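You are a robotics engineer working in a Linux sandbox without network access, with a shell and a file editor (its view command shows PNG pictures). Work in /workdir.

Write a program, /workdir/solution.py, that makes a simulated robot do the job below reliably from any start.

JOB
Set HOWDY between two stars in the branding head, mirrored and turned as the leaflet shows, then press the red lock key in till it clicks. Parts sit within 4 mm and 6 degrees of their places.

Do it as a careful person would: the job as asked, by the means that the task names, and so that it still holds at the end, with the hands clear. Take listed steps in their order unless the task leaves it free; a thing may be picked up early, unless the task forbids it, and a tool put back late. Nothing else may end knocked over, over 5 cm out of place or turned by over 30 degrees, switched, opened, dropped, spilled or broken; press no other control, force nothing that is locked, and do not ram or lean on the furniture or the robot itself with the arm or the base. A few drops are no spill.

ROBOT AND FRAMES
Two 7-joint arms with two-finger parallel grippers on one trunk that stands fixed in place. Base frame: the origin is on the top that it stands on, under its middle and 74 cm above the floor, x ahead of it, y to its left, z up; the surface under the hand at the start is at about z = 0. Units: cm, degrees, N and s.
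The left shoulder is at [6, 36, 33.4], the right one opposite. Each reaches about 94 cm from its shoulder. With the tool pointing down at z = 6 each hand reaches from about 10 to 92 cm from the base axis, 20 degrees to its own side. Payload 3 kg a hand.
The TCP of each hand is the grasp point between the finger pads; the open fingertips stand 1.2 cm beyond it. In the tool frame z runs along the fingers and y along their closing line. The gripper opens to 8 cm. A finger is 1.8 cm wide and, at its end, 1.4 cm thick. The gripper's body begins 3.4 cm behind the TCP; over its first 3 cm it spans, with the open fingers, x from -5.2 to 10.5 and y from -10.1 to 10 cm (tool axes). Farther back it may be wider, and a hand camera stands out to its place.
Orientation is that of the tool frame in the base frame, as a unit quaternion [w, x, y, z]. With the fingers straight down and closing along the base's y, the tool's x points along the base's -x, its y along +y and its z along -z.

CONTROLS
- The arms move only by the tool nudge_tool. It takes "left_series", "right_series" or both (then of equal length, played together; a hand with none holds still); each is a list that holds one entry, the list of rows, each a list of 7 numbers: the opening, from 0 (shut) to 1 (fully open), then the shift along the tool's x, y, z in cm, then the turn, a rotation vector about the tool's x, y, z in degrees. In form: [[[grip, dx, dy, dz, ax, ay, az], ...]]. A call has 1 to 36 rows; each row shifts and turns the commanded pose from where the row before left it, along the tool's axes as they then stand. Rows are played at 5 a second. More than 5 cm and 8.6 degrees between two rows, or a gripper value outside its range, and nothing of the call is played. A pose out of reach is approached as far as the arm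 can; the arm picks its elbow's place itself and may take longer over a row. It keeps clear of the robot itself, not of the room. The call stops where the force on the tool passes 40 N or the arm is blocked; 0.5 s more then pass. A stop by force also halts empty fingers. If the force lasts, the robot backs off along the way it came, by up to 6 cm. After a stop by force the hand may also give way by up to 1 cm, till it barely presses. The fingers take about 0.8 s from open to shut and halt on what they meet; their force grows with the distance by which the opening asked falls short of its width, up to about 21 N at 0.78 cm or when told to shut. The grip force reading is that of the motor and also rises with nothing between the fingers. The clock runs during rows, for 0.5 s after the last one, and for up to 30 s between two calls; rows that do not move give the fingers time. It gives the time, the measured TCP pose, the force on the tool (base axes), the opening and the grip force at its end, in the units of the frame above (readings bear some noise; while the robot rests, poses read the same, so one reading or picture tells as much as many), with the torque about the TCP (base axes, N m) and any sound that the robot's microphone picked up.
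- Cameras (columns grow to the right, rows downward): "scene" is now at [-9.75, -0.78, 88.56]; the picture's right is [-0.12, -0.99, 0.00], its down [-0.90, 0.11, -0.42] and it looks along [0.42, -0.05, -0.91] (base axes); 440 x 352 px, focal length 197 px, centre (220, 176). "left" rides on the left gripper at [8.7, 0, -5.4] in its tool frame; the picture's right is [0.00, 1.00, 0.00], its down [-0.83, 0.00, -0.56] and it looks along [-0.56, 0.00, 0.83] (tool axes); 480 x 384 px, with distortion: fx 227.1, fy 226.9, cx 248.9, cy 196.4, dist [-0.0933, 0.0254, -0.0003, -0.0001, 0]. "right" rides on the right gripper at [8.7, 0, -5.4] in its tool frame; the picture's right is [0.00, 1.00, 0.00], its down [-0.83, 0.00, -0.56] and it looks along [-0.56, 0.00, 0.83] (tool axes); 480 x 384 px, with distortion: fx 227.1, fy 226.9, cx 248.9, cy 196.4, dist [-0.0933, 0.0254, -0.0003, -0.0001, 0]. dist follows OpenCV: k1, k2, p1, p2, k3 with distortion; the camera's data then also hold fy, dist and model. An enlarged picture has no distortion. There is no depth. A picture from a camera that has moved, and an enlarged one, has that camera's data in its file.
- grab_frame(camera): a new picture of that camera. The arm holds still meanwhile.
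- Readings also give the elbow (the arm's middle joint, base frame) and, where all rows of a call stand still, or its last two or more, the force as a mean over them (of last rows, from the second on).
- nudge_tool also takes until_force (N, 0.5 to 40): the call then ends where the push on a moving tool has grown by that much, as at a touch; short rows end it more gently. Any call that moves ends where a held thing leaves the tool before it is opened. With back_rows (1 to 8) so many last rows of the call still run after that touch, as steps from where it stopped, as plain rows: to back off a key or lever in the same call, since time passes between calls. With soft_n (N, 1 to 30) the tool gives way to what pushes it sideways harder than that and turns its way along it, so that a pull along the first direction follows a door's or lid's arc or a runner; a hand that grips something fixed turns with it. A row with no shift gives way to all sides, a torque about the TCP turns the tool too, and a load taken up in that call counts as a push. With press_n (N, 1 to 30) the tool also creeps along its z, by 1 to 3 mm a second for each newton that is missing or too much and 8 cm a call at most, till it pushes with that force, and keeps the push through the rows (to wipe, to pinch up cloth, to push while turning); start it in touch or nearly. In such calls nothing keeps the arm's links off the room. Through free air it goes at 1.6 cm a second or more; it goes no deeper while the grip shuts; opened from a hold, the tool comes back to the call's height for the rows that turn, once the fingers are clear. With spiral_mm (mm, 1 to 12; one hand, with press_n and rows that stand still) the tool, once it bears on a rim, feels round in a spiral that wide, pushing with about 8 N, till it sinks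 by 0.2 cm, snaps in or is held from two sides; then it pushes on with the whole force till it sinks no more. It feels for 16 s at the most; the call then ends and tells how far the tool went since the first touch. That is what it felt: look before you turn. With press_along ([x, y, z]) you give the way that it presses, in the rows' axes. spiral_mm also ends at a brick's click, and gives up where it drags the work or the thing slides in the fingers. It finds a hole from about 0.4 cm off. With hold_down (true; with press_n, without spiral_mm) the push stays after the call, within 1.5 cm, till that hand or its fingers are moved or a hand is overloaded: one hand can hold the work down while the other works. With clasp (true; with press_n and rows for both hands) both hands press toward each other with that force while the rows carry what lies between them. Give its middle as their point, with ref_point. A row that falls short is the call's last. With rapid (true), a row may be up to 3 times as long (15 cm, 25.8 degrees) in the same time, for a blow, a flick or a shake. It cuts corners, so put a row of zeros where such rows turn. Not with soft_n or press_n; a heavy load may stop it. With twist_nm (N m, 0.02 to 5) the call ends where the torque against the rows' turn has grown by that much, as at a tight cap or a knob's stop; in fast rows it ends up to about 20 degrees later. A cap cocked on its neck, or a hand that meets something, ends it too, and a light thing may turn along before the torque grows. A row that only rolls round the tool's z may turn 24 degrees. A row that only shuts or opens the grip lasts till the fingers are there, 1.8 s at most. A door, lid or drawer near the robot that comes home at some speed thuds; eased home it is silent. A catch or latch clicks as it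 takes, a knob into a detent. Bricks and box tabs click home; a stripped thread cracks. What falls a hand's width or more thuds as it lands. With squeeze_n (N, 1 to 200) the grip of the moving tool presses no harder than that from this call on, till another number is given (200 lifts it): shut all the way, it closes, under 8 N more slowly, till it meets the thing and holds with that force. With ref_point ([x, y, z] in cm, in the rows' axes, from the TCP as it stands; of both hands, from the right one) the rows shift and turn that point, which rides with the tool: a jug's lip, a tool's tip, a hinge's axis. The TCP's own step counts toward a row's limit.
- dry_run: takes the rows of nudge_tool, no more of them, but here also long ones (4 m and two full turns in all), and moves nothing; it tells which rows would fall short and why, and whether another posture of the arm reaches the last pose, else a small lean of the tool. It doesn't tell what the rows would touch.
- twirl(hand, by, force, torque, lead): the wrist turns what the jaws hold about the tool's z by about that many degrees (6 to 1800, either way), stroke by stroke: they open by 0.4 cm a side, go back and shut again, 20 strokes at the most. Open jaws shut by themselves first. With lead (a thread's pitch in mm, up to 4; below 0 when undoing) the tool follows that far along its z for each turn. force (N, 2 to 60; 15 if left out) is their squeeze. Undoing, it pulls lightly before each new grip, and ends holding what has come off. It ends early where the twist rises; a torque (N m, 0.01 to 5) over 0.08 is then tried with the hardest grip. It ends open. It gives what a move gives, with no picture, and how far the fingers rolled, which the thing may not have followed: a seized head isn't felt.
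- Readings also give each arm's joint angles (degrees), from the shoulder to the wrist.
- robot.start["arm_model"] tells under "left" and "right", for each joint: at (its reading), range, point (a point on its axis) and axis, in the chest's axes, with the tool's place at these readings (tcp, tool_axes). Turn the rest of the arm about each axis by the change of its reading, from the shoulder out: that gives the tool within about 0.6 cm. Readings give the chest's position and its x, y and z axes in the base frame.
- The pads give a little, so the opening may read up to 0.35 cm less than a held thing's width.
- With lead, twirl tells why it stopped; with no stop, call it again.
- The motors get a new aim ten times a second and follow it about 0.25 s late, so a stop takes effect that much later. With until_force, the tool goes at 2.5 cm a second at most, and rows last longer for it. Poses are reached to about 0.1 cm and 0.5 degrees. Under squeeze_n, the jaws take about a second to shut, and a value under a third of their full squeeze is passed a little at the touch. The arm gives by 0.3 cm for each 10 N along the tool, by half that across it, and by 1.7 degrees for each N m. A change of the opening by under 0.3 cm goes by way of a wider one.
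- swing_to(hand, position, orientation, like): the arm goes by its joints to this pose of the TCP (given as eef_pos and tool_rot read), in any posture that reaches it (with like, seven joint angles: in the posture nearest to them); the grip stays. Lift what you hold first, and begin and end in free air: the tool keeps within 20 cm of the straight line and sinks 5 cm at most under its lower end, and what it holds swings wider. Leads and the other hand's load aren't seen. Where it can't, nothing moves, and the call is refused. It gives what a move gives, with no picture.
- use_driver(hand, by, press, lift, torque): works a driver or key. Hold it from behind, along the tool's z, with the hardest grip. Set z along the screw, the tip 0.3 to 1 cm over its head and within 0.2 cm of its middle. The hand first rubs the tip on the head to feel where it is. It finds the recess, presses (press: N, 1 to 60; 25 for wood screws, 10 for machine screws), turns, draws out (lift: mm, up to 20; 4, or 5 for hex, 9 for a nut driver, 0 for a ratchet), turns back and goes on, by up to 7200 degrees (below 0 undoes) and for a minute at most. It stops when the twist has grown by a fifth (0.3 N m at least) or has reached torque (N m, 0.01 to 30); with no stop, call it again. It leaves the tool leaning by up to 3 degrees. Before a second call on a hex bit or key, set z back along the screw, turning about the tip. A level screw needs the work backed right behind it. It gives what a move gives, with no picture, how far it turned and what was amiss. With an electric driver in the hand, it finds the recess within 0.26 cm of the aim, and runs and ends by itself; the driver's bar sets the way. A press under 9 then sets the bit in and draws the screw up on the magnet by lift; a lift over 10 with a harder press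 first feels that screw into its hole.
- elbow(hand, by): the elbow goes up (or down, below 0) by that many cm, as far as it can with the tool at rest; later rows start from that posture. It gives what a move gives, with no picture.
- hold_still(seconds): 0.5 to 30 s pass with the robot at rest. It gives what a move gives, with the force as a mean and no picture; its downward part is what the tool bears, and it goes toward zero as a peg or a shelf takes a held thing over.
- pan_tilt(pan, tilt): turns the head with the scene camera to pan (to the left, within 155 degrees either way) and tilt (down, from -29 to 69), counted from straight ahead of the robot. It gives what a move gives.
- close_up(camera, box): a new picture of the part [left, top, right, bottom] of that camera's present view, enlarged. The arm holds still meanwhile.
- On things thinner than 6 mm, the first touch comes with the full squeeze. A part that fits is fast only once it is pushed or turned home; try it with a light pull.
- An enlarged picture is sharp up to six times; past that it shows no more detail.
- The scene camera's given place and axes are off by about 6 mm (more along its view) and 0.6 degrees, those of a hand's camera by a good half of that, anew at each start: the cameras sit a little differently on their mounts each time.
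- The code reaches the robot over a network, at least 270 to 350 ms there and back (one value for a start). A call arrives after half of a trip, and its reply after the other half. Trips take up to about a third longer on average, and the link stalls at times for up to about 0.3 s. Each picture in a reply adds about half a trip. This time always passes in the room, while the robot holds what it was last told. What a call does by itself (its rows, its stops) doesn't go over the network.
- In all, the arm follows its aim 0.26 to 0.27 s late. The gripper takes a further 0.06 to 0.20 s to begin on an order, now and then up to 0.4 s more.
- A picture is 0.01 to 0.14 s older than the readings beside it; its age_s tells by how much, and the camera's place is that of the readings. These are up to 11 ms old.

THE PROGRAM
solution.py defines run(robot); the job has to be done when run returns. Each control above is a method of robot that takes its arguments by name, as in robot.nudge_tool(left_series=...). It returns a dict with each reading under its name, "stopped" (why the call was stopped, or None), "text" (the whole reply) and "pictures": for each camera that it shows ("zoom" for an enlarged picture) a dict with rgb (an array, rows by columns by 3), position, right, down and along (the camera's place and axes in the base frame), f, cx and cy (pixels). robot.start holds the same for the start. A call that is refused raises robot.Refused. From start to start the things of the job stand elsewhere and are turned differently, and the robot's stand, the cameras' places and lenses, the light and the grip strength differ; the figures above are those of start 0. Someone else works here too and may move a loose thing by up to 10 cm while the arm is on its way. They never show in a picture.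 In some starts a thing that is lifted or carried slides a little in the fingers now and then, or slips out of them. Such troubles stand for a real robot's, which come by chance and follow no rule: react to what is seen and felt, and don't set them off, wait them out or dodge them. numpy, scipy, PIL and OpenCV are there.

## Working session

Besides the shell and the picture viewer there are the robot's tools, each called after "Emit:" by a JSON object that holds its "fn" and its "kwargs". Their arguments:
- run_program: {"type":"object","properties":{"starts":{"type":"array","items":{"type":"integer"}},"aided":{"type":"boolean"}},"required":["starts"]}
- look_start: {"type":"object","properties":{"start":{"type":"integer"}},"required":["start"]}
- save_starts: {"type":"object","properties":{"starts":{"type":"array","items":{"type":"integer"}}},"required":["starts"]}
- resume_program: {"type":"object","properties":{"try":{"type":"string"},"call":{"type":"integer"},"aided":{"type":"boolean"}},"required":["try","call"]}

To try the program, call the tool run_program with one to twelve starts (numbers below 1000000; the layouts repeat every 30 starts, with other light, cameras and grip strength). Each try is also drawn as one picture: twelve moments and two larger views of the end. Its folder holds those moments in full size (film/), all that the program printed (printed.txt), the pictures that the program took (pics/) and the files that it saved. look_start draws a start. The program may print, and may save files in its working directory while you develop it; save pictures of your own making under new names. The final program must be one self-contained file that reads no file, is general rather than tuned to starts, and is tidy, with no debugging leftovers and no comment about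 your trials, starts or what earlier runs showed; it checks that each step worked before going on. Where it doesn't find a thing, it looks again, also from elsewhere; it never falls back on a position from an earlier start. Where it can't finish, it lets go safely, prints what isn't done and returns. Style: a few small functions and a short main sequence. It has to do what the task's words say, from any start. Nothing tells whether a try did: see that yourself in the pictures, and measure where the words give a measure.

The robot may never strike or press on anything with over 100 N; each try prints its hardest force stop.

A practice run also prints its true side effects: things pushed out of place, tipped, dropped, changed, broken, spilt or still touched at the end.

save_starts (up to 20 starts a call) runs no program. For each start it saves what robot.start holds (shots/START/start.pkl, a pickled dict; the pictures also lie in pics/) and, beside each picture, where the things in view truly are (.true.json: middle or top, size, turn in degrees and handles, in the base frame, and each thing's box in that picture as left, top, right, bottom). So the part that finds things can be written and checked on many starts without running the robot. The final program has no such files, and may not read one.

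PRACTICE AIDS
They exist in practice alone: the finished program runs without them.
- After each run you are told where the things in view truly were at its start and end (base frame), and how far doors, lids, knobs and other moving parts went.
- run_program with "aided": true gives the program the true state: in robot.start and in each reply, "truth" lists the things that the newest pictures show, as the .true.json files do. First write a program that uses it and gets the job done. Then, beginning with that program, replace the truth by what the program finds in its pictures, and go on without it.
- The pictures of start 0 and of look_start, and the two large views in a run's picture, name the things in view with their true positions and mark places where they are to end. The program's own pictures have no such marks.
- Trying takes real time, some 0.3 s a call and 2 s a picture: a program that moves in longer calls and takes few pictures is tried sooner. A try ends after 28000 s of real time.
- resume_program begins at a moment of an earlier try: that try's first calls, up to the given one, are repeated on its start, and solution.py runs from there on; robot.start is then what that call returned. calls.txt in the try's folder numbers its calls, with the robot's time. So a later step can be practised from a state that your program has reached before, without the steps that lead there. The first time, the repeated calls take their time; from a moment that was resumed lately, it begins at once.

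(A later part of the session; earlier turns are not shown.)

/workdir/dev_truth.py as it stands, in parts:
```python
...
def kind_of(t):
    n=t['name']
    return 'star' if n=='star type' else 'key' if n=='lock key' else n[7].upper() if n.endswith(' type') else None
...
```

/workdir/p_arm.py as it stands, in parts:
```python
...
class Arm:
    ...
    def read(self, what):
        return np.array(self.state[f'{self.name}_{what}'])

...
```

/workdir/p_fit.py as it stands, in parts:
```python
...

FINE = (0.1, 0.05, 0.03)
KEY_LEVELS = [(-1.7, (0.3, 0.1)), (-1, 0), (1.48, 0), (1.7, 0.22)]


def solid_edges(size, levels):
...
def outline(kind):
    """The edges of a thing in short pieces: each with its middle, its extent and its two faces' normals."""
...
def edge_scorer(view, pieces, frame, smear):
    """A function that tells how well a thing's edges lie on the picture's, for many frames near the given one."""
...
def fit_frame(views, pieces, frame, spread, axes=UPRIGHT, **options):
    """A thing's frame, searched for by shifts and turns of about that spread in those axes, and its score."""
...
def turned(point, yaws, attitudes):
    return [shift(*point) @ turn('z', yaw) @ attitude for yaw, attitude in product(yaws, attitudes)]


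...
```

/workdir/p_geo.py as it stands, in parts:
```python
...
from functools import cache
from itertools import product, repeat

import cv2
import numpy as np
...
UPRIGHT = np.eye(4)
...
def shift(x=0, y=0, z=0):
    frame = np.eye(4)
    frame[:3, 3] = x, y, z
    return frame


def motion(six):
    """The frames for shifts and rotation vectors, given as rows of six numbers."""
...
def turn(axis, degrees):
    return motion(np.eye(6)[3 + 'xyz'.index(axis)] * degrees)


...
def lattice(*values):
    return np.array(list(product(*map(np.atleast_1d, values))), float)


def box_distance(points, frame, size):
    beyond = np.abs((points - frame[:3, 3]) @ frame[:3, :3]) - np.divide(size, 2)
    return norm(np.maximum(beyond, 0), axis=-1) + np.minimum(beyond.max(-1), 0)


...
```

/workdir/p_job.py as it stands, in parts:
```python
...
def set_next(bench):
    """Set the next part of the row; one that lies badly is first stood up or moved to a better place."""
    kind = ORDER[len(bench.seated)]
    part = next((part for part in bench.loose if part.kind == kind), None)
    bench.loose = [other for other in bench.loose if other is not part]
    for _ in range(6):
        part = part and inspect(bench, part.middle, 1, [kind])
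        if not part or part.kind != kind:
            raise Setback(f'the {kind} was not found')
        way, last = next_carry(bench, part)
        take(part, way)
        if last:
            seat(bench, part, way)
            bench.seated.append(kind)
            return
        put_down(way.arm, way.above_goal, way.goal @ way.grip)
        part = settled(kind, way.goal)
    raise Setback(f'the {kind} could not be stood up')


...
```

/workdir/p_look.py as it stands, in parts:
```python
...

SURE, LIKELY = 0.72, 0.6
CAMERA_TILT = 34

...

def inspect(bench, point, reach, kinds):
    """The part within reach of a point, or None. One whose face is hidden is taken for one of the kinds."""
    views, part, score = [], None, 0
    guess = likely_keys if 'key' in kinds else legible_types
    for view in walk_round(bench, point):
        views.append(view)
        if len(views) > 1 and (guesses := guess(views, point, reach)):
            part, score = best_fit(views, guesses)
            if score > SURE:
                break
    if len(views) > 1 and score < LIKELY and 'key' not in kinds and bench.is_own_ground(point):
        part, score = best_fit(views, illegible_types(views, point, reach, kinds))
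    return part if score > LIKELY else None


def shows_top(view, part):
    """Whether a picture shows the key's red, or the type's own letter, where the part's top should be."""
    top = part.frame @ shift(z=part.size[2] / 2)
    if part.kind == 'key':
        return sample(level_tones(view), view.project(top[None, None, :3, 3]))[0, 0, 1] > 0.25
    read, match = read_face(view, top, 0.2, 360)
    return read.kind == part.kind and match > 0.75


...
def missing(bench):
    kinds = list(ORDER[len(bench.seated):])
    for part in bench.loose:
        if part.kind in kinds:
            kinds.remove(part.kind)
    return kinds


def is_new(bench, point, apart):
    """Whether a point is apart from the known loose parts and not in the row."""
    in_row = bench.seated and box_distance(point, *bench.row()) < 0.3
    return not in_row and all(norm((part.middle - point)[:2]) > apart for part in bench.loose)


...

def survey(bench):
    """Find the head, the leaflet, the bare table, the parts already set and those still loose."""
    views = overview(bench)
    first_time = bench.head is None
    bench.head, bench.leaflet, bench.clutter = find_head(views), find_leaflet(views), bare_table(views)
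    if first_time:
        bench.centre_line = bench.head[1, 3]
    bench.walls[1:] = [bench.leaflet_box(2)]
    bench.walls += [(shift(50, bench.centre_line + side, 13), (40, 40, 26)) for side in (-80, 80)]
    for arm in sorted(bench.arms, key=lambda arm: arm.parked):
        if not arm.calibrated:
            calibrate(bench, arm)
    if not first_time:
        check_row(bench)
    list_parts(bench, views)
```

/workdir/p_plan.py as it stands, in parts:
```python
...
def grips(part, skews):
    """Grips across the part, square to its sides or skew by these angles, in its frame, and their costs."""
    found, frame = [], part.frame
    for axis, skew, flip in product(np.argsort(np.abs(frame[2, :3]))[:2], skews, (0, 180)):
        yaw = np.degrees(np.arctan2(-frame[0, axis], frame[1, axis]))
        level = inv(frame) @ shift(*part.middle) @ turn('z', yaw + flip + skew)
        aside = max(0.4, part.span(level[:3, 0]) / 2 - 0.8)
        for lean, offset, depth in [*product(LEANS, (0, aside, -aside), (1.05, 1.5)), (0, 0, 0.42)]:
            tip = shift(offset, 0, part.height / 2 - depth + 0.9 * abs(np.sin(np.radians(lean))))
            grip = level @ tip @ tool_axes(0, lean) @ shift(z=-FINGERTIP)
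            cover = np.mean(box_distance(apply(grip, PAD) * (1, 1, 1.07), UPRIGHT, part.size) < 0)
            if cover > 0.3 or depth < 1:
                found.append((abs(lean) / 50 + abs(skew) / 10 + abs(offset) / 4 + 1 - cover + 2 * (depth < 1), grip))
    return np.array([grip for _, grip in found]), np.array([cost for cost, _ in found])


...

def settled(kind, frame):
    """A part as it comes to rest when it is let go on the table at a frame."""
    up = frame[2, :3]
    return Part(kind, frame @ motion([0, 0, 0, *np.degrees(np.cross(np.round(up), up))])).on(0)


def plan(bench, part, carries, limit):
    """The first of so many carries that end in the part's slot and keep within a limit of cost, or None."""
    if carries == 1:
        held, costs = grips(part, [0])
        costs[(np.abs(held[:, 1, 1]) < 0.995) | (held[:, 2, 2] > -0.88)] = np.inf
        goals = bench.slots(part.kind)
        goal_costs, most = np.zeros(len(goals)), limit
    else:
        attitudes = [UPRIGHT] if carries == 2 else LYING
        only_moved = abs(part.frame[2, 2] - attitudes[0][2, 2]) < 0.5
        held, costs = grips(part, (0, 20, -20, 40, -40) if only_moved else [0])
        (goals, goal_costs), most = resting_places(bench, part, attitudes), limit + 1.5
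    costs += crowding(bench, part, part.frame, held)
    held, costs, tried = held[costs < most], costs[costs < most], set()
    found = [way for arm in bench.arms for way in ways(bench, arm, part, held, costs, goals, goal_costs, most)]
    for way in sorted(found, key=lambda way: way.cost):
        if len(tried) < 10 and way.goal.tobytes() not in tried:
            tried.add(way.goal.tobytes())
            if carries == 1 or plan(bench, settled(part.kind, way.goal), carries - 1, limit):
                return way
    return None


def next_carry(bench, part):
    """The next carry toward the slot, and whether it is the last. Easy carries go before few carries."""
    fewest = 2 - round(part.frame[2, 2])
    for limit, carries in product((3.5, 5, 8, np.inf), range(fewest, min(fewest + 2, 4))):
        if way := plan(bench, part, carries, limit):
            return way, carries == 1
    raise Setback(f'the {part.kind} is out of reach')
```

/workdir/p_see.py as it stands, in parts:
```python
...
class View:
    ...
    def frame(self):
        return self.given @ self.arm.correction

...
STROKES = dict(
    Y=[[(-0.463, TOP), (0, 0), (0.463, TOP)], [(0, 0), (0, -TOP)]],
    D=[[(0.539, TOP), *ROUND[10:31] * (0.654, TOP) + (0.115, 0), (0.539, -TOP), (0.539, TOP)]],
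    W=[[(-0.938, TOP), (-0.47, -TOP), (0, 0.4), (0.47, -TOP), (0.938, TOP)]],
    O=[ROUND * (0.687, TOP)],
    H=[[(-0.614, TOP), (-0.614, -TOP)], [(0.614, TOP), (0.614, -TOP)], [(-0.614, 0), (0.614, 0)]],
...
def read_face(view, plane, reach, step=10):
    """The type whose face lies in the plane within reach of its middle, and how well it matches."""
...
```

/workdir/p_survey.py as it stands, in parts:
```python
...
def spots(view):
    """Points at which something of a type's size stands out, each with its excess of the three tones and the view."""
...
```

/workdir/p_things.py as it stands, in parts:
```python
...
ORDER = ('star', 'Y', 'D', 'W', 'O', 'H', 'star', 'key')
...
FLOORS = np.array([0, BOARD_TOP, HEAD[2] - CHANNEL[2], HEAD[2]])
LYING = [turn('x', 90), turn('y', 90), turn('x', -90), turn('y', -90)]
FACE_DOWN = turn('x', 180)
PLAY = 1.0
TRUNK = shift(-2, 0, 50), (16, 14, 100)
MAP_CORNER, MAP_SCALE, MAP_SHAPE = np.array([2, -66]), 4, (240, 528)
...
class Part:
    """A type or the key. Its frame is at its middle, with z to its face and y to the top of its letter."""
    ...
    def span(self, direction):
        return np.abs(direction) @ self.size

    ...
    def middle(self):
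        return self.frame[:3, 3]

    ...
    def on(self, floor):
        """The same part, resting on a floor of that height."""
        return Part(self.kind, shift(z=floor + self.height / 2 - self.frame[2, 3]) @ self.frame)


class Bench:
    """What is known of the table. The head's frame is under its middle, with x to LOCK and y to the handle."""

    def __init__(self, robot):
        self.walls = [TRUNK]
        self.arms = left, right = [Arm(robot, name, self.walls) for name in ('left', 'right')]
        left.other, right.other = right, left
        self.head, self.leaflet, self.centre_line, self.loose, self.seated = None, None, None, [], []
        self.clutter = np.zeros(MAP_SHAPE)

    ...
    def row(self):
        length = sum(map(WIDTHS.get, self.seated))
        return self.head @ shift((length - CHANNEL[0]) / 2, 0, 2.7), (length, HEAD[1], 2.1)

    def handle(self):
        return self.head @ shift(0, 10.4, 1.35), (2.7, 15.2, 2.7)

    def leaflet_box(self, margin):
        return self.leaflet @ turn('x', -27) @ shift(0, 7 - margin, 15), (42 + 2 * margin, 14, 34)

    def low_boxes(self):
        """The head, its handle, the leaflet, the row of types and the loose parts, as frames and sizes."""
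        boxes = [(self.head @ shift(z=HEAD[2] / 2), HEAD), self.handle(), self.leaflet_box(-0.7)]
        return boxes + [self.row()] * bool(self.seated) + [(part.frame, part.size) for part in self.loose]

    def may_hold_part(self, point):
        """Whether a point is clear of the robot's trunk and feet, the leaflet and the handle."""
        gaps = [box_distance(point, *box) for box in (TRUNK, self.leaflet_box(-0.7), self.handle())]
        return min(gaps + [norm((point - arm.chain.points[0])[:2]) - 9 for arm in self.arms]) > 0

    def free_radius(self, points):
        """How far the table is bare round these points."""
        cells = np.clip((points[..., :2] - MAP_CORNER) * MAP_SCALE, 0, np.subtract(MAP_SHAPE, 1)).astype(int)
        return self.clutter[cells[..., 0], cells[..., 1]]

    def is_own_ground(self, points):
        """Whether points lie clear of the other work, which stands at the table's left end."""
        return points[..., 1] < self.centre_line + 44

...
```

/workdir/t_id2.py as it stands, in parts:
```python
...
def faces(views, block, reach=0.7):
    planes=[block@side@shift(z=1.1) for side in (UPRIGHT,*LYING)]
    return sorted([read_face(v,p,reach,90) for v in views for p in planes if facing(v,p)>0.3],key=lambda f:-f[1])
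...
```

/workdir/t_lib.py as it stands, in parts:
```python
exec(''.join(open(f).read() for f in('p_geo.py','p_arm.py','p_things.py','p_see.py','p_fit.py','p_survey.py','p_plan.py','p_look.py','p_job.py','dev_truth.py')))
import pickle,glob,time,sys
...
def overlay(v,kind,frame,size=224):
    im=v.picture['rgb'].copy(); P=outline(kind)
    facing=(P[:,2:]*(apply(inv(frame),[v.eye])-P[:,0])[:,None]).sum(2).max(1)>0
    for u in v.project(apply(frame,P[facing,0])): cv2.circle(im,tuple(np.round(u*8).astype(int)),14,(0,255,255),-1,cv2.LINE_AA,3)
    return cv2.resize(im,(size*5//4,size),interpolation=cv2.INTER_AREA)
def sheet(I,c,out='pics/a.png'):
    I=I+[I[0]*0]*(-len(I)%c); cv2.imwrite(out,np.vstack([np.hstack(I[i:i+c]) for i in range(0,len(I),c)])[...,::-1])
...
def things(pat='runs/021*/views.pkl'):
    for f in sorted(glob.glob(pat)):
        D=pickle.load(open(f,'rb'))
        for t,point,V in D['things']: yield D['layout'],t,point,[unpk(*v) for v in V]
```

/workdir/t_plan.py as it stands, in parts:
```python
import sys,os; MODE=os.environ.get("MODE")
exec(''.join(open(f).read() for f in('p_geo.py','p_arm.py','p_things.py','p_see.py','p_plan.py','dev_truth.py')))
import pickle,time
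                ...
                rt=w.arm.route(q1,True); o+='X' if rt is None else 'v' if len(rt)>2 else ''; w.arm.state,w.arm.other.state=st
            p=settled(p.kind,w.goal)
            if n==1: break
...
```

```bash
cd /workdir && cat t_id3.py; cat > t_id4.py <<'EOF'
exec(open('t_lib.py').read())
def ident(V,point,reach,kinds):
    global walk_round
    walk_round=lambda b,p:iter(V)
    return inspect(NS(is_own_ground=lambda p:True),point,reach,kinds)
I=[]; SC=[]
_bf=best_fit
def best_fit(v,g):
    r=_bf(v,g); SC.append(round(float(r[1]),2)); return r
sel=sys.argv[1] if sys.argv[1:] else 'all'
for n,(_,t,point,V) in enumerate(things('runs/024*/views.pkl')):
    tilted=t['tilt'] not in(0,90)
    if sel!='all' and (sel=='tilt')!=tilted: continue
    k=kind_of(t); t0=time.time(); SC.clear(); p=ident(V,point,2.2,[k])
    print(n,k,t['tilt'],t['centre'],'->',p and (p.kind,(p.middle-t['centre']).round(1).tolist(),round(np.degrees(np.arccos(np.clip(p.frame[2,2],-1,1))))),SC,'%.0fs'%(time.time()-t0),flush=True)
    if tilted: I+=[overlay(v,p.kind,p.frame,170) if p else cv2.resize(v.picture['rgb'],(212,170)) for v in V[:6:2]]
if I: sheet(I,6)
EOF
(OMP_NUM_THREADS=1 python3 t_id4.py level > o_0.txt 2>&1 &); OMP_NUM_THREADS=1 python3 t_id4.py tilt; sleep 20; cat o_0.txt
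```

```text
exec(open('t_lib.py').read())
np.set_printoptions(precision=2,suppress=True,linewidth=170)
ROLLS=[turn('x',90)@turn('z',a) for a in range(0,360,90)]
rng=np.random.default_rng(int(sys.argv[1]) if sys.argv[1:] else 0); I=[]
for L,t,point,V in things():
    p=np.r_[np.array(t[1][:2])+rng.uniform(-1.5,1.5,2),1.4]; t0=time.time(); out=''
    for n in range(2,len(V)+1):
        G=likely_keys(V[:n],p) if t[0]=='key' else legible_types(V[:n],p)
        if G:
            part,s=best_fit(V[:n],G); out+=' (%s %.2f)'%(part.kind,s)
            if s>0.7: break
    else:
        part,s=best_fit(V,illegible_types(V,p,set(ORDER[:-1]))); out+=' hidden'
    dy=(bearing(part.frame[:,0])-t[3]+180)%360-180
    print(L,t[0],'_' if t[2] else '^','n',n,'->',part.kind,part.frame[2,:3].round(),'%.2f'%s,part.middle-t[1],'dyaw %.0f'%dy if not t[2] else '',out,'%.1fs'%(time.time()-t0),flush=True)
    if t[2] or t[0]=='key':
        k=np.argsort([-(v.eye-part.middle)@part.frame[:3,2]/norm(v.eye-part.middle) for v in V]); I+=[overlay(V[j],part.kind,part.frame,160) for j in k[:2]]
sheet(I,8)
3 star 51 [32.1, -7.1, 3.1] -> None [0.29, 0.19, 0.21, 0.29] 14s
5 star 31 [39.5, -32.6, 1.5] -> None [0.24] 11s
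13 H 54 [29.8, 0.6, 3.0] -> None [0.15, 0.15, 0.27] 13s
17 D 54 [29.8, 5.9, 3.0] -> None [0.19, 0.22] 12s
22 star 55 [33.4, 4.8, 3.0] -> None [0.2, 0.18, 0.29] 12s
23 D 55 [32.7, 12.5, 3.0] -> None [0.19] 13s
30 O 44 [34.1, -16.0, 3.1] -> None [0.2] 13s
35 A 23 [30.6, -20.6, 1.9] -> None [0.42, 0.38, 0.34, 0.32, 0.4, 0.35, 0.34] 12s
36 W 26 [37.6, -20.6, 1.9] -> None [0.31, 0.3] 13s
40 A 52 [33.2, 4.5, 3.1] -> None [0.26] 11s
41 W 29 [42.6, 26.0, 1.6] -> None [0.28] 10s
42 star 50 [32.8, -4.7, 3.1] -> None [0.3] 10s
56 E 56 [33.4, -15.7, 2.7] -> None [0.24, 0.21, 0.18, 0.2, 0.31] 13s
58 key 99 [24.8, 7.5, 0.9] -> None [0.58, 0.53, 0.53, 0.5, 0.47, 0.49] 77s
0 A 90 [29.4, -35.7, 1.0] -> ('A', [-0.1, -0.1, 0.0], 90) [0.8] 13s
1 L 90 [40.9, -25.7, 0.6] -> ('L', [0.1, 0.0, 0.0], 90) [0.95] 11s
2 O 90 [23.2, 21.5, 1.0] -> ('D', [-0.0, 0.0, -0.2], 90) [0.72] 7s
4 H 90 [33.3, 30.2, 1.0] -> ('H', [-0.0, -0.0, 0.0], 90) [0.93] 4s
6 Y 90 [24.4, 27.3, 1.0] -> ('Y', [0.0, -0.0, 0.0], 90) [0.86] 8s
7 W 90 [27.4, 9.6, 1.2] -> ('W', [-0.0, -0.2, 0.0], 90) [0.85] 3s
8 D 90 [21.5, -27.5, 0.8] -> ('D', [-0.0, -0.2, 0.0], 90) [0.82] 9s
9 E 90 [38.1, 29.6, 1.0] -> ('L', [0.0, -0.1, 0.2], 0) [0.6, 0.61] 8s
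10 key 0 [39.1, 16.7, 2.5] -> ('key', [-0.0, -0.2, 0.0], 0) [0.99] 6s
11 star 90 [28.3, 14.3, 1.1] -> ('star', [0.0, -0.1, -0.0], 90) [0.85] 5s
12 L 90 [46.7, -21.5, 0.6] -> ('L', [0.0, 0.0, 0.0], 90) [0.93] 8s
14 A 90 [26.0, -16.9, 1.0] -> ('A', [0.1, -0.1, 0.0], 90) [0.93] 10s
15 O 90 [30.2, 36.0, 1.0] -> ('O', [0.1, -0.1, -0.0], 90) [0.9] 1s
16 W 90 [45.4, -30.9, 1.2] -> ('W', [0.0, -0.1, 0.0], 90) [0.94] 5s
18 E 0 [40.7, -12.6, 2.0] -> ('E', [0.0, -0.1, -0.1], 0) [0.92] 1s
19 Y 90 [24.9, 29.0, 0.7] -> ('Y', [0.0, -0.1, 0.0], 90) [0.78] 5s
20 Y 90 [37.4, -15.2, 0.7] -> ('Y', [-0.1, 0.1, 0.0], 90) [0.89] 1s
21 O 90 [18.0, -7.1, 1.0] -> ('O', [-0.1, 0.1, 0.0], 90) [0.9] 4s
24 star 90 [34.3, -1.6, 1.1] -> ('star', [-0.0, 0.1, -0.0], 90) [0.83] 10s
25 L 90 [29.0, -1.5, 1.0] -> ('L', [-0.0, 0.1, 0.0], 90) [0.2, 0.92] 13s
26 A 90 [38.0, -9.6, 1.0] -> ('A', [-0.0, 0.0, 0.0], 90) [0.92] 10s
27 E 90 [24.1, -1.7, 1.0] -> ('E', [-0.1, 0.1, 0.0], 90) [0.88] 9s
28 key 90 [18.4, -14.4, 1.0] -> ('key', [-0.1, 0.1, 0.0], 90) [1.04] 7s
29 star 90 [43.4, -27.4, 1.1] -> ('star', [0.1, 0.0, -0.0], 90) [0.96] 1s
31 L 90 [36.2, 30.2, 0.6] -> ('L', [0.1, 0.0, 0.0], 90) [0.88] 6s
32 D 90 [24.2, -34.5, 1.0] -> ('D', [-0.0, -0.1, 0.0], 90) [0.83] 6s
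33 H 90 [29.9, 9.3, 0.9] -> ('H', [0.0, -0.0, -0.0], 90) [0.95] 2s
34 E 90 [43.9, -32.7, 1.0] -> ('E', [0.1, 0.0, 0.0], 90) [0.87] 12s
37 Y 90 [24.1, -25.2, 1.0] -> ('Y', [-0.0, -0.1, 0.0], 90) [0.91] 4s
38 key 90 [34.0, -41.1, 0.7] -> ('key', [0.0, -0.0, 0.0], 90) [0.95] 5s
39 star 90 [48.9, -15.7, 1.1] -> ('star', [0.0, 0.2, -0.0], 90) [0.99] 1s
43 O 90 [24.1, 16.5, 1.0] -> ('O', [-0.0, -0.0, 0.0], 90) [0.9] 7s
44 L 90 [54.3, -28.4, 0.6] -> ('L', [-0.0, 0.0, 0.0], 90) [0.89] 10s
45 Y 90 [35.5, -25.6, 1.0] -> ('Y', [0.0, 0.1, -0.0], 90) [0.91] 4s
46 E 90 [24.8, 27.6, 0.7] -> ('E', [-0.1, -0.0, -0.0], 90) [0.84] 10s
47 H 90 [30.9, 31.1, 0.9] -> ('H', [-0.1, 0.1, -0.0], 90) [0.87] 4s
48 key 90 [51.4, -38.1, 1.0] -> ('key', [0.0, -0.0, 0.0], 90) [1.0] 6s
49 Y 90 [39.3, -23.2, 0.7] -> ('Y', [0.1, -0.0, 0.0], 90) [1.0] 1s
50 star 90 [32.2, -0.1, 1.1] -> ('star', [0.1, 0.0, -0.0], 90) [0.92] 2s
51 O 90 [47.3, -24.1, 1.0] -> ('O', [0.0, 0.1, -0.0], 90) [0.97] 1s
52 A 90 [50.7, -33.0, 1.0] -> ('A', [0.0, -0.0, 0.0], 90) [0.89] 7s
53 H 90 [38.4, -44.8, 0.9] -> ('H', [-0.0, -0.0, -0.0], 90) [0.85] 1s
```

View /workdir/pics/a.png

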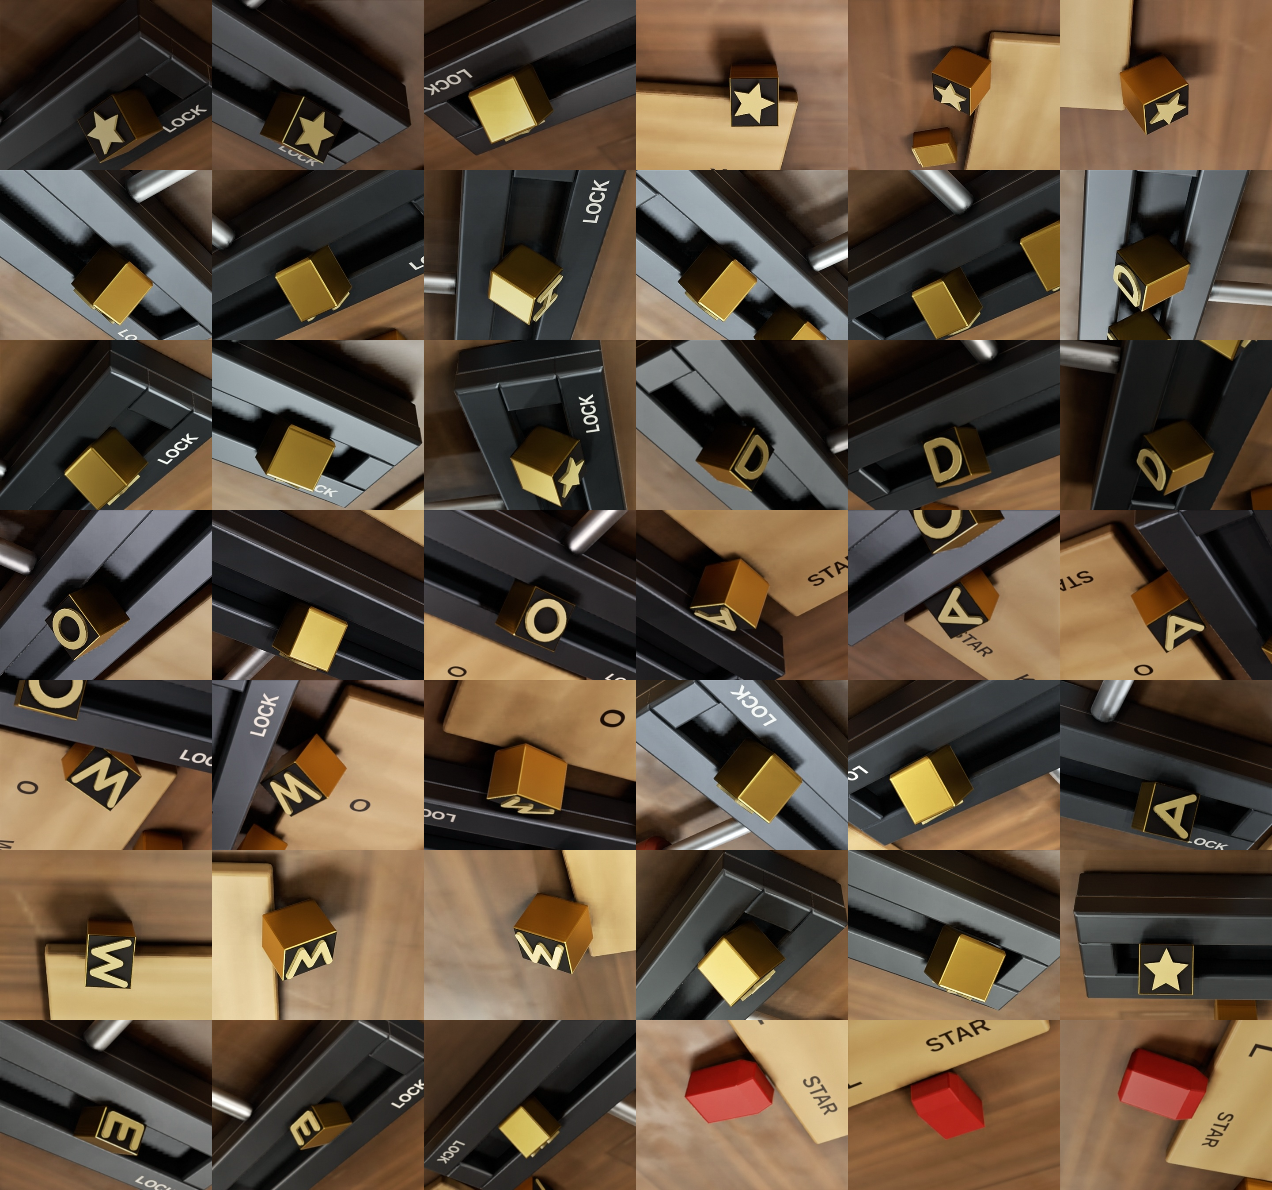

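```bash
cd /workdir && cat > t_tum.py <<'EOF'
exec(open('t_lib.py').read())
def search2(views, kinds, frames, reach, step=0.2):
    steps, found = np.arange(-reach, reach + 0.1, step), []
    moves = motion(lattice(steps, steps, FLOORS, 0, 0, 0))
    for kind, frame in product(kinds, frames):
        frame = Part(kind, frame).on(0).frame
        scores = sum(edge_scorer(view, outline(kind), frame, step)(moves @ frame) for view in views)
        found.append((scores.max(), Part(kind, moves[scores.argmax()] @ frame)))
    return [part for _, part in sorted(found, key=lambda pair: -pair[0])]
TUMBLED = [turn('x', roll) @ side for roll in range(0, 360, 15) for side in (UPRIGHT, turn('z', 90), turn('y', 90))]
SIDES=[s@turn('z',a) for s in (UPRIGHT,FACE_DOWN,*LYING) for a in range(0,360,90)]
def six(views,guesses):
    out=[]
    for g in guesses:
        f,s=fit_frame(views,outline(g.kind),g.frame,(.3,.3,.3,8,8,8)); out.append((s,Part(g.kind,f)))
    return out
mode=sys.argv[1]; I=[]
for n,(_,t,point,V) in enumerate(things('runs/024*/views.pkl')):
    tilted=t['tilt'] not in(0,90)
    if not tilted and n not in(2,9): continue
    k=kind_of(t); t0=time.time()
    if mode=='a':
        G=search2(V[:4],[k],turned(point,range(0,180,15),TUMBLED),2.2,.35)[:10]
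    else:
        B=search2(V,['O'],turned(point,range(0,180,12),[turn('x',a)@FACE_DOWN for a in range(-45,45,15)]),2.2,.3)[:3]
        G=search2(V,[k],[b.frame@s for b in B for s in SIDES],.4)[:8]
    t1=time.time(); R=six(V,G); s,p=max(R,key=lambda r:r[0])
    print(n,k,t['tilt'],'->',(p.middle-t['centre']).round(1).tolist(),round(np.degrees(np.arccos(np.clip(p.frame[2,2],-1,1)))),np.round([r[0] for r in R],2),'%.0f %.0fs'%(t1-t0,time.time()-t1),flush=True)
    I+=[overlay(v,p.kind,p.frame,170) for v in V[:6:2]]
sheet(I,6,'pics/%s.png'%mode)
EOF
(OMP_NUM_THREADS=1 python3 t_tum.py a > o_1.txt 2>&1 &); OMP_NUM_THREADS=1 python3 t_tum.py b; sleep 200; cat o_1.txt; tail -3 o_0.txt
```

```text
2 O 90 -> [-0.0, 0.0, -0.1] 89 [0.89 0.89 0.89 0.89 0.84 0.84 0.84 0.84] 8 4s
3 star 51 -> [-0.0, -0.1, -0.0] 50 [0.95 0.95 0.85 0.85 0.87 0.87 0.96 0.85] 8 4s
5 star 31 -> [0.0, 0.0, 0.0] 31 [0.89 0.89 0.71 0.7  0.92 0.89 0.89 0.7 ] 7 4s
9 E 90 -> [-0.0, -0.0, 0.0] 89 [0.79 0.82 0.79 0.82 0.79 0.78 0.78 0.79] 7 4s
13 H 54 -> [-0.0, -0.0, 0.0] 54 [0.91 0.91 0.86 0.86 0.59 0.59 0.91 0.91] 8 4s
17 D 54 -> [0.0, -0.0, 0.0] 53 [0.9  0.9  0.83 0.83 0.9  0.85 0.85 0.85] 7 4s
22 star 55 -> [-0.2, 0.1, 0.0] 55 [0.89 0.89 0.92 0.84 0.83 0.8  0.8  0.89] 7 4s
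23 D 55 -> [0.0, 0.0, 0.0] 54 [0.94 0.85 0.9  0.91 0.94 0.94 0.85 0.91] 9 5s
30 O 44 -> [0.1, 0.0, -0.0] 45 [0.86 0.86 0.79 0.79 0.76 0.76 0.83 0.83] 9 5s
35 A 23 -> [0.0, -0.1, 0.0] 23 [0.9  0.9  0.62 0.64 0.64 0.62 0.62 0.62] 8 4s
36 W 26 -> [-0.0, -0.1, 0.1] 26 [0.94 0.68 0.94 0.94 0.68 0.5  0.5  0.49] 9 5s
40 A 52 -> [-0.1, 0.0, -0.0] 52 [0.95 0.95 0.94 0.93 0.98 0.98 0.98 0.9 ] 8 4s
41 W 29 -> [-0.1, 0.1, -0.1] 151 [0.89 0.89 0.64 0.64 0.9  0.9  0.65 0.64] 8 4s
42 star 50 -> [0.1, 0.1, -0.1] 130 [0.97 0.97 0.91 0.91 0.97 0.97 0.97 0.9 ] 7 3s
56 E 56 -> [0.0, -0.0, 0.1] 55 [0.9  0.88 0.82 0.88 0.82 0.9  0.69 0.67] 7 3s
58 key 99 -> [-0.0, 0.0, 0.0] 99 [0.64 0.63 0.92 0.92 0.24 0.24 0.25 0.25] 7 3s
2 O 90 -> [-0.0, 0.0, -0.1] 89 [0.79 0.89 0.89 0.89 0.79 0.75 0.75 0.89 0.89 0.89] 31 5s
3 star 51 -> [-0.1, -0.1, -0.1] 129 [0.7  0.67 0.85 0.7  0.67 0.8  0.76 0.79 0.95 0.77] 31 5s
5 star 31 -> [-0.1, 0.0, -0.1] 149 [0.7  0.89 0.83 0.94 0.64 0.65 0.67 0.67 0.89 0.13] 31 6s
9 E 90 -> [-0.0, -0.0, 0.0] 89 [0.82 0.82 0.79 0.79 0.79 0.82 0.79 0.82 0.75 0.75] 29 4s
13 H 54 -> [-0.0, -0.0, 0.0] 54 [0.59 0.59 0.86 0.91 0.86 0.91 0.51 0.59 0.51 0.59] 31 5s
17 D 54 -> [0.2, -0.1, -0.0] 126 [0.54 0.85 0.83 0.53 0.53 0.85 0.83 0.85 0.53 0.56] 27 5s
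22 star 55 -> [-0.2, 0.1, 0.0] 55 [0.89 0.74 0.75 0.92 0.89 0.68 0.84 0.83 0.92 0.81] 33 5s
23 D 55 -> [0.0, 0.0, 0.0] 54 [0.64 0.64 0.64 0.39 0.94 0.35 0.94 0.94 0.94 0.9 ] 30 5s
30 O 44 -> [0.1, 0.0, -0.0] 45 [0.86 0.79 0.57 0.7  0.86 0.86 0.79 0.79 0.83 0.76] 33 6s
35 A 23 -> [0.0, -0.1, 0.0] 23 [0.9  0.9  0.78 0.73 0.9  0.86 0.9  0.89 0.67 0.73] 28 5s
54 L 90 [34.0, 20.6, 0.6] -> ('L', [0.0, 0.1, 0.0], 90) [0.94] 11s
55 D 90 [31.3, -33.9, 0.8] -> ('D', [-0.0, -0.0, 0.0], 90) [0.81] 9s
57 W 90 [43.7, 11.4, 1.2] -> ('W', [0.0, -0.1, 0.0], 90) [0.9] 1s
```

```bash
cd /workdir && python3 - <<'EOF'
def sub(f,a,b):
    s=open(f).read(); assert s.count(a)==1,(f,a,s.count(a)); open(f,'w').write(s.replace(a,b))
def cut(f,a,b,new):
    s=open(f).read(); i=s.index(a); j=s.index(b,i) if b else len(s); open(f,'w').write(s[:i]+new+s[j:])
cut('p_fit.py','def best_fit(',None,'''def best_fit(views, guesses, tilt=0):
    """Of several guesses at a part, the one that fits the pictures best, and its score."""
    def refined(part, *spread, seen=views, **options):
        frame, score = fit_frame(seen, outline(part.kind), part.frame, spread, **options)
        return Part(part.kind, frame), score

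    if not guesses:
        return None, 0
    part, _ = max((refined(guess, 0.3, 0.3, 0.3, tilt, tilt, 4 + tilt / 2) for guess in guesses), key=itemgetter(1))
    if np.abs(part.frame[2, :3]).max() > 0.997:
        floor = FLOORS[np.abs(part.middle[2] - part.height / 2 - FLOORS).argmin()]
        part, _ = refined(part.levelled().on(floor), 0.15, 0.15, 0, 0, 0, 1.5, smears=FINE)
    return part, np.mean([refined(part, 0.05, 0.05, 0, 0, 0, 0, seen=[view], smears=FINE)[1] for view in views])


def around(point, reach):
    steps = np.arange(-reach, reach + 0.1, 0.2)
    return lattice(steps + point[0], steps + point[1], 2)


def search(views, kinds, attitudes, places):
    """Parts of these kinds in these attitudes, each resting at the place where its edges lie best; the best first."""
    moves, found = motion([(x, y, floor, 0, 0, 0) for x, y, _ in places for floor in FLOORS]), []
    for kind, attitude in product(sorted(set(kinds)), attitudes):
        frames = moves @ Part(kind, shift(*-attitude[:3, 3]) @ attitude).on(0).frame
        scores = sum(edge_scorer(view, outline(kind), frames.mean(0), 0.2)(frames) for view in views)
        found.append((Part(kind, frames[scores.argmax()]), scores.max()))
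    return [part for part, _ in sorted(found, key=itemgetter(1), reverse=True)]


def turned(yaws, attitudes):
    return [turn('z', yaw) @ attitude for yaw, attitude in product(yaws, attitudes)]


def legible_types(views, block):
    """Guesses at the type that fills a block's frame, from the best readings of its faces."""
    read = []
    for view, side in product(views, SIDES):
        plane = block @ side @ shift(z=1.1)
        sight = view.eye - plane[:3, 3]
        if sight @ plane[:3, 2] > 0.3 * norm(sight):
            part, match = read_face(view, plane, 0.7, 90)
            if match > 0.77 and (plane[2, 2] > 0.9 or part.kind in ORDER):
                read.append((part, match))
    parts = [part for part, _ in sorted(read, key=itemgetter(1), reverse=True)[:3]]
    return parts + [Part('O', part.frame @ turn('z', 90)) for part in parts if part.kind == 'O']


def level_part(views, places, kinds):
    """The key, or a type that can be read, that rests flat at one of the places, and its score."""
    if 'key' in kinds:
        return best_fit(views, search(views, kinds, turned(range(0, 180, 12), SIDES), places)[:6])
    block = search(views, [PLAIN], turned(range(0, 90, 10), [FACE_DOWN]), places)[0]
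    return best_fit(views, legible_types(views, block.frame))


def tumbled_part(views, places, kinds):
    """The part at one of the places, however it leans, and its score. Unread, it is taken for one of the kinds."""
    leaning = [turn('x', tilt) @ FACE_DOWN for tilt in range(-45, 45, 15)]
    blocks = search(views, [PLAIN], turned(range(0, 180, 12), leaning), places)[:2]
    blocks = [fit_frame(views, outline(PLAIN), block.frame, (0.2, 0.2, 0.2, 8, 8, 8))[0] for block in blocks]
    attitudes = [block @ side @ turn('z', yaw) for block in blocks for side in SIDES for yaw in range(0, 360, 90)]
    guessed = best_fit(views, search(views, kinds, attitudes, around(blocks[0][:3, 3], 0.6))[:8], 8)
    read = best_fit(views, legible_types(views, blocks[0]), 8)
    return read if read[1] > guessed[1] - DOUBT else guessed
''')
sub('p_fit.py','FINE = (0.1, 0.05, 0.03)\n',"FINE = (0.1, 0.05, 0.03)\nSURE, LIKELY, DOUBT = 0.76, 0.6, 0.1\nPLAIN = 'O'  # with its face down, this type stands for any block of about a type's size\n")
sub('p_geo.py','from itertools import product, repeat\n','from itertools import product, repeat\nfrom operator import itemgetter\n')
sub('p_things.py',"FACE_DOWN = turn('x', 180)\n","FACE_DOWN = turn('x', 180)\nSIDES = [UPRIGHT, FACE_DOWN, *LYING]\n")
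sub('p_things.py','''self.height / 2 - self.frame[2, 3]) @ self.frame)
''','''self.height / 2 - self.frame[2, 3]) @ self.frame)

    def levelled(self):
        """The same part, tipped onto its nearest side."""
        up = self.frame[2, :3]
        return Part(self.kind, self.frame @ motion([0, 0, 0, *np.degrees(np.cross(np.round(up), up))]))
''')
sub('p_things.py','''        return self.head @ shift(0, 10.4, 1.35), (2.7, 15.2, 2.7)
''','''        return [(self.head @ shift(0, 5.5, 1.35), (1.1, 5.6, 1.1)), (self.head @ shift(0, 13.1, 1.35), (2.7, 10, 2.7))]
''')
sub('p_things.py','HEAD), self.handle(), self','HEAD), *self.handle(), self')
sub('p_things.py','self.leaflet_box(-0.7), self.handle())]','self.leaflet_box(-0.7), *self.handle())]')
sub('p_things.py','''    def free_radius(self''','''    def is_vacant(self, points, apart):
        """Whether points lie outside the row and so far apart from the known loose parts."""
        vacant = box_distance(points, *self.row()) > (0.3 if self.seated else -np.inf)
        for part in self.loose:
            vacant &= norm((points - part.middle)[..., :2], axis=-1) > apart
        return vacant

    def free_radius(self''')
sub('p_things.py','self.centre_line, self.loose, self.seated = None, None, None, [], []\n','self.centre_line = None, None, None\n        self.loose, self.seated, self.vain_looks = [], [], []\n')
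cut('p_plan.py','def settled(','def plan(','')
sub('p_plan.py','plan(bench, settled(part.kind, way.goal), carries','plan(bench, Part(part.kind, way.goal).levelled().on(0), carries')
sub('p_plan.py','    fewest = 2 - round(part.frame[2, 2])\n','    fewest = 1 if part.frame[2, 2] > 0.999 else 2 if part.frame[2, 2] > -0.9 else 3\n')
sub('p_plan.py','< 0.995)','< 0.9)')
sub('p_plan.py','''        aside = max(0.4, part.span(level[:3, 0]) / 2 - 0.8)
''','''        aside, awry = max(0.4, part.span(level[:3, 0]) / 2 - 0.8), abs(skew) / 10 + 12 * frame[2, axis] ** 2
''')
sub('p_plan.py','abs(lean) / 50 + abs(skew) / 10 + abs(offset)','awry + abs(lean) / 50 + abs(offset)')
sub('p_job.py','part = settled(kind, way.goal)','part = Part(kind, way.goal)')
sub('p_look.py','SURE, LIKELY = 0.72, 0.6\n','')
cut('p_look.py','def inspect(','def shows_top(','''def inspect(bench, point, reach, kinds):
    """The part within reach of a point that is not known yet, or None. The kinds are those looked for."""
    places, views, part, score = around(point, reach), [], None, 0
    places = places[bench.is_vacant(places, 1.3)]
    for view in walk_round(bench, point) if len(places) else ():
        views.append(view)
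        if len(views) > 1:
            part, score = level_part(views, places, kinds)
            if score > SURE:
                return part
    if len(views) > 1 and bench.is_own_ground(point):
        other, rival = tumbled_part(views, places, kinds)
        if rival > score + DOUBT:
            part, score = other, rival
    return part if score > LIKELY and bench.is_vacant(part.middle, 1.2) else None


''')
cut('p_look.py','def is_new(','def survey(','''def promising(bench, found, colour, least):
    """The spots of a colour, the likeliest first. Those by known parts or looked at in vain come late."""
    def promise(point, excess):
        vain = sum(norm(point - other) < 2 for other in bench.vain_looks)
        return excess + 0.4 * bench.is_own_ground(point) + 0.6 * bench.is_vacant(point, 2.4) - 0.15 * vain

    ranked = sorted(((point, promise(point, excess @ colour)) for point, excess, _ in found
                     if excess @ colour > least), key=itemgetter(1), reverse=True)
    return [point for point, _ in ranked]


def list_parts(bench, views):
    """Read the standing types in the overview, then look closely at red and brassy spots till all is found."""
    found = [spot for view in views for spot in spots(view) if bench.may_hold_part(spot[0])]
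    read = [read_face(view, shift(*point[:2], 2.7), 1.6) for point, _, view in found]
    bench.loose = []
    for part, match in sorted(read, key=itemgetter(1), reverse=True):
        if match > 0.84 and bench.is_vacant(part.middle, 1.6):
            bench.loose.append(part)
    for wanted, colour, least in ((['key'], (0, 1, 0), 0.4), (STROKES, (0, -1, 1), 0.06)):
        tried = []
        while (kinds := [kind for kind in missing(bench) if kind in wanted]) and len(tried) < 10:
            fresh = [p for p in promising(bench, found, colour, least) if all(norm(p - q) > 2 for q in tried)]
            if not fresh:
                break
            tried.append(fresh[0])
            if part := inspect(bench, fresh[0], 2.2, kinds):
                bench.loose.append(part)
            else:
                bench.vain_looks.append(fresh[0])


''')
EOF
sed -i 's/p=settled(p.kind,w.goal)/p=Part(p.kind,w.goal).levelled().on(0)/' t_plan.py
python3 - <<'EOF'
s=open('/workdir/t_id4.py').read()
s=s.replace("NS(is_own_ground=lambda p:True)","NS(is_own_ground=lambda p:True,is_vacant=lambda p,a:np.ones(np.shape(p)[:-1],bool))").replace("def best_fit(v,g):\n    r=_bf(v,g)","def best_fit(v,g,t=0):\n    r=_bf(v,g,t)")
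open('/workdir/t_id4.py','w').write(s)
EOF
(OMP_NUM_THREADS=1 python3 t_id4.py level > o_0.txt 2>&1 &); OMP_NUM_THREADS=1 python3 t_id4.py tilt; cat o_0.txt
```

```text
3 star 51 [32.1, -7.1, 3.1] -> ('star', [-0.0, -0.1, -0.0], 50) [0.29, 0.19, 0.21, 0.0, 0.0, 0.0, 0.99, 0.99] 42s
5 star 31 [39.5, -32.6, 1.5] -> ('star', [0.0, 0.0, 0.0], 31) [0.0, 0.0, 0.0, 0.0, 0.0, 0.0, 0.94, 0.97] 37s
13 H 54 [29.8, 0.6, 3.0] -> ('H', [-0.0, -0.0, 0.0], 54) [0.0, 0.0, 0.0, 0.0, 0.15, 0.16, 0.96, 0.96] 35s
17 D 54 [29.8, 5.9, 3.0] -> ('D', [0.0, -0.0, 0.0], 53) [0.0, 0.0, 0.0, 0.19, 0.0, 0.0, 0.94, 0.94] 38s
22 star 55 [33.4, 4.8, 3.0] -> ('star', [-0.2, 0.1, 0.0], 54) [0.0, 0.0, 0.0, 0.0, 0.2, 0.18, 0.96, 0.96] 36s
23 D 55 [32.7, 12.5, 3.0] -> ('D', [0.0, 0.0, 0.0], 54) [0.0, 0.0, 0.0, 0.0, 0.0, 0.0, 0.0, 0.96, 0.96] 37s
30 O 44 [34.1, -16.0, 3.1] -> ('O', [0.1, 0.0, -0.0], 45) [0.0, 0.0, 0.0, 0.0, 0.0, 0.0, 0.0, 1.01, 1.0] 39s
35 A 23 [30.6, -20.6, 1.9] -> ('A', [0.0, -0.1, 0.0], 23) [0.42, 0.38, 0.35, 0.32, 0.39, 0.35, 0.93, 0.93] 36s
36 W 26 [37.6, -20.6, 1.9] -> ('W', [-0.0, -0.1, 0.1], 25) [0.0, 0.0, 0.0, 0.31, 0.0, 0.0, 0.0, 0.96, 0.96] 37s
40 A 52 [33.2, 4.5, 3.1] -> ('A', [0.0, 0.0, -0.1], 128) [0.0, 0.0, 0.0, 0.0, 0.0, 0.0, 0.98, 0.0] 29s
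41 W 29 [42.6, 26.0, 1.6] -> ('W', [-0.0, 0.1, -0.0], 29) [0.0, 0.0, 0.0, 0.0, 0.0, 0.0, 0.98, 0.97] 33s
42 star 50 [32.8, -4.7, 3.1] -> ('star', [-0.0, 0.1, -0.0], 49) [0.0, 0.0, 0.0, 0.0, 0.0, 0.0, 1.0, 1.01] 30s
56 E 56 [33.4, -15.7, 2.7] -> ('E', [0.0, -0.0, 0.1], 55) [0.0, 0.21, 0.0, 0.17, 0.19, 0.0, 0.92, 0.0] 31s
Still running in the background as job /tmp/bash_jobs.1000/f46b40f37779 (pid 6592).
```

```bash
cd /workdir && tail -n +14 /tmp/bash_jobs.1000/f46b40f37779/stdout | head -1; sleep 240; cat o_0.txt
```

```text
58 key 99 [24.8, 7.5, 0.9] -> ('key', [-0.0, 0.0, 0.0], 99) [0.58, 0.53, 0.53, 0.5, 0.47, 0.48, 0.94, 0.0] 117s
0 A 90 [29.4, -35.7, 1.0] -> ('A', [-0.1, -0.1, 0.0], 90) [0.0, 0.0, 0.0, 0.0, 0.0, 0.0, 0.0, 0.8, 0.0] 44s
1 L 90 [40.9, -25.7, 0.6] -> ('L', [0.1, 0.0, 0.0], 90) [0.0, 0.0, 0.0, 0.0, 0.0, 0.0, 0.95, 0.0] 34s
2 O 90 [23.2, 21.5, 1.0] -> ('O', [-0.0, 0.0, -0.0], 90) [0.0, 0.0, 0.0, 0.0, 0.0, 0.71, 0.9, 0.73] 34s
4 H 90 [33.3, 30.2, 1.0] -> ('H', [-0.0, -0.0, -0.0], 90) [0.0, 0.0, 0.0, 0.93] 6s
6 Y 90 [24.4, 27.3, 1.0] -> ('Y', [0.0, -0.0, 0.0], 90) [0.0, 0.0, 0.0, 0.0, 0.0, 0.86] 11s
7 W 90 [27.4, 9.6, 1.2] -> ('W', [-0.0, -0.2, -0.0], 90) [0.0, 0.0, 0.85] 4s
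8 D 90 [21.5, -27.5, 0.8] -> ('D', [-0.0, -0.2, 0.0], 90) [0.0, 0.0, 0.0, 0.0, 0.0, 0.84, 0.0] 29s
9 E 90 [38.1, 29.6, 1.0] -> ('E', [-0.0, -0.0, 0.0], 90) [0.0, 0.0, 0.0, 0.0, 0.61, 0.6, 0.9, 0.0] 36s
10 key 0 [39.1, 16.7, 2.5] -> ('key', [-0.0, -0.2, 0.0], 0) [0.99] 7s
11 star 90 [28.3, 14.3, 1.1] -> ('star', [0.0, -0.1, -0.0], 90) [0.0, 0.0, 0.0, 0.0, 0.85] 6s
12 L 90 [46.7, -21.5, 0.6] -> ('L', [0.0, 0.0, 0.0], 90) [0.0, 0.0, 0.0, 0.0, 0.0, 0.93, 0.0] 24s
14 A 90 [26.0, -16.9, 1.0] -> ('A', [0.1, -0.1, 0.0], 90) [0.0, 0.0, 0.0, 0.0, 0.0, 0.0, 0.93, 0.0] 30s
15 O 90 [30.2, 36.0, 1.0] -> ('O', [0.1, -0.1, -0.1], 90) [0.9] 1s
16 W 90 [45.4, -30.9, 1.2] -> ('W', [0.0, -0.1, -0.0], 90) [0.0, 0.0, 0.0, 0.0, 0.94] 7s
18 E 0 [40.7, -12.6, 2.0] -> ('E', [0.0, -0.1, -0.1], 0) [0.92] 1s
19 Y 90 [24.9, 29.0, 0.7] -> ('Y', [0.0, -0.1, 0.0], 90) [0.0, 0.0, 0.0, 0.0, 0.78] 6s
20 Y 90 [37.4, -15.2, 0.7] -> ('Y', [-0.1, 0.1, 0.0], 90) [0.89] 1s
21 O 90 [18.0, -7.1, 1.0] -> ('O', [-0.1, 0.1, 0.0], 90) [0.0, 0.0, 0.0, 0.9] 5s
24 star 90 [34.3, -1.6, 1.1] -> ('star', [-0.0, 0.1, -0.0], 90) [0.0, 0.0, 0.0, 0.0, 0.0, 0.0, 0.83, 0.0] 30s
25 L 90 [29.0, -1.5, 1.0] -> ('L', [-0.0, 0.1, 0.0], 90) [0.0, 0.0, 0.19, 0.0, 0.0, 0.0, 0.0, 0.92, 0.0] 34s
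26 A 90 [38.0, -9.6, 1.0] -> ('A', [-0.0, 0.0, 0.0], 90) [0.0, 0.0, 0.0, 0.0, 0.0, 0.0, 0.92, 0.0] 30s
27 E 90 [24.1, -1.7, 1.0] -> ('E', [-0.1, 0.1, 0.0], 90) [0.0, 0.0, 0.0, 0.0, 0.0, 0.0, 0.88, 0.0] 29s
28 key 90 [18.4, -14.4, 1.0] -> ('key', [-0.1, 0.1, 0.0], 90) [1.04] 7s
29 star 90 [43.4, -27.4, 1.1] -> ('star', [0.1, 0.0, -0.0], 90) [0.96] 1s
31 L 90 [36.2, 30.2, 0.6] -> ('L', [0.1, 0.0, 0.0], 90) [0.0, 0.0, 0.0, 0.0, 0.85, 0.0] 19s
32 D 90 [24.2, -34.5, 1.0] -> ('D', [-0.0, -0.1, 0.0], 90) [0.0, 0.0, 0.0, 0.0, 0.83] 7s
33 H 90 [29.9, 9.3, 0.9] -> ('H', [0.0, -0.0, -0.0], 90) [0.0, 0.0, 0.95] 3s
34 E 90 [43.9, -32.7, 1.0] -> ('E', [0.1, 0.0, 0.0], 90) [0.0, 0.0, 0.0, 0.0, 0.0, 0.0, 0.0, 0.87, 0.0] 34s
37 Y 90 [24.1, -25.2, 1.0] -> ('Y', [-0.0, -0.1, 0.0], 90) [0.0, 0.0, 0.0, 0.0, 0.89] 7s
38 key 90 [34.0, -41.1, 0.7] -> ('key', [0.0, -0.0, 0.0], 90) [0.95] 7s
39 star 90 [48.9, -15.7, 1.1] -> ('star', [0.0, 0.2, -0.0], 90) [0.99] 1s
43 O 90 [24.1, 16.5, 1.0] -> ('O', [-0.0, -0.0, -0.0], 90) [0.0, 0.0, 0.0, 0.0, 0.0, 0.9] 8s
44 L 90 [54.3, -28.4, 0.6] -> ('L', [-0.0, 0.0, 0.0], 90) [0.0, 0.0, 0.0, 0.0, 0.0, 0.0, 0.89, 0.0] 27s
45 Y 90 [35.5, -25.6, 1.0] -> ('Y', [0.0, 0.1, -0.0], 90) [0.0, 0.0, 0.0, 0.91] 4s
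46 E 90 [24.8, 27.6, 0.7] -> ('E', [-0.1, -0.0, -0.0], 90) [0.0, 0.0, 0.0, 0.0, 0.0, 0.0, 0.84, 0.0] 32s
47 H 90 [30.9, 31.1, 0.9] -> ('H', [-0.1, 0.1, -0.0], 90) [0.0, 0.0, 0.0, 0.87] 7s
48 key 90 [51.4, -38.1, 1.0] -> ('key', [0.0, -0.0, 0.0], 90) [1.0] 9s
49 Y 90 [39.3, -23.2, 0.7] -> ('Y', [0.1, -0.0, 0.0], 90) [1.0] 2s
50 star 90 [32.2, -0.1, 1.1] -> ('star', [0.1, 0.0, -0.0], 90) [0.0, 0.92] 2s
51 O 90 [47.3, -24.1, 1.0] -> ('O', [0.0, 0.1, -0.0], 90) [0.97] 1s
52 A 90 [50.7, -33.0, 1.0] -> ('A', [0.0, -0.0, 0.0], 90) [0.0, 0.0, 0.0, 0.0, 0.0, 0.89, 0.0] 26s
53 H 90 [38.4, -44.8, 0.9] -> ('H', [-0.0, -0.0, -0.0], 90) [0.85] 1s
54 L 90 [34.0, 20.6, 0.6] -> ('L', [0.0, 0.1, 0.0], 90) [0.0, 0.0, 0.0, 0.0, 0.0, 0.0, 0.0, 0.94, 0.0] 37s
55 D 90 [31.3, -33.9, 0.8] -> ('D', [-0.0, -0.0, 0.0], 90) [0.0, 0.0, 0.0, 0.0, 0.0, 0.0, 0.82, 0.0] 29s
57 W 90 [43.7, 11.4, 1.2] -> ('W', [0.0, -0.1, -0.0], 90) [0.9] 1s
```

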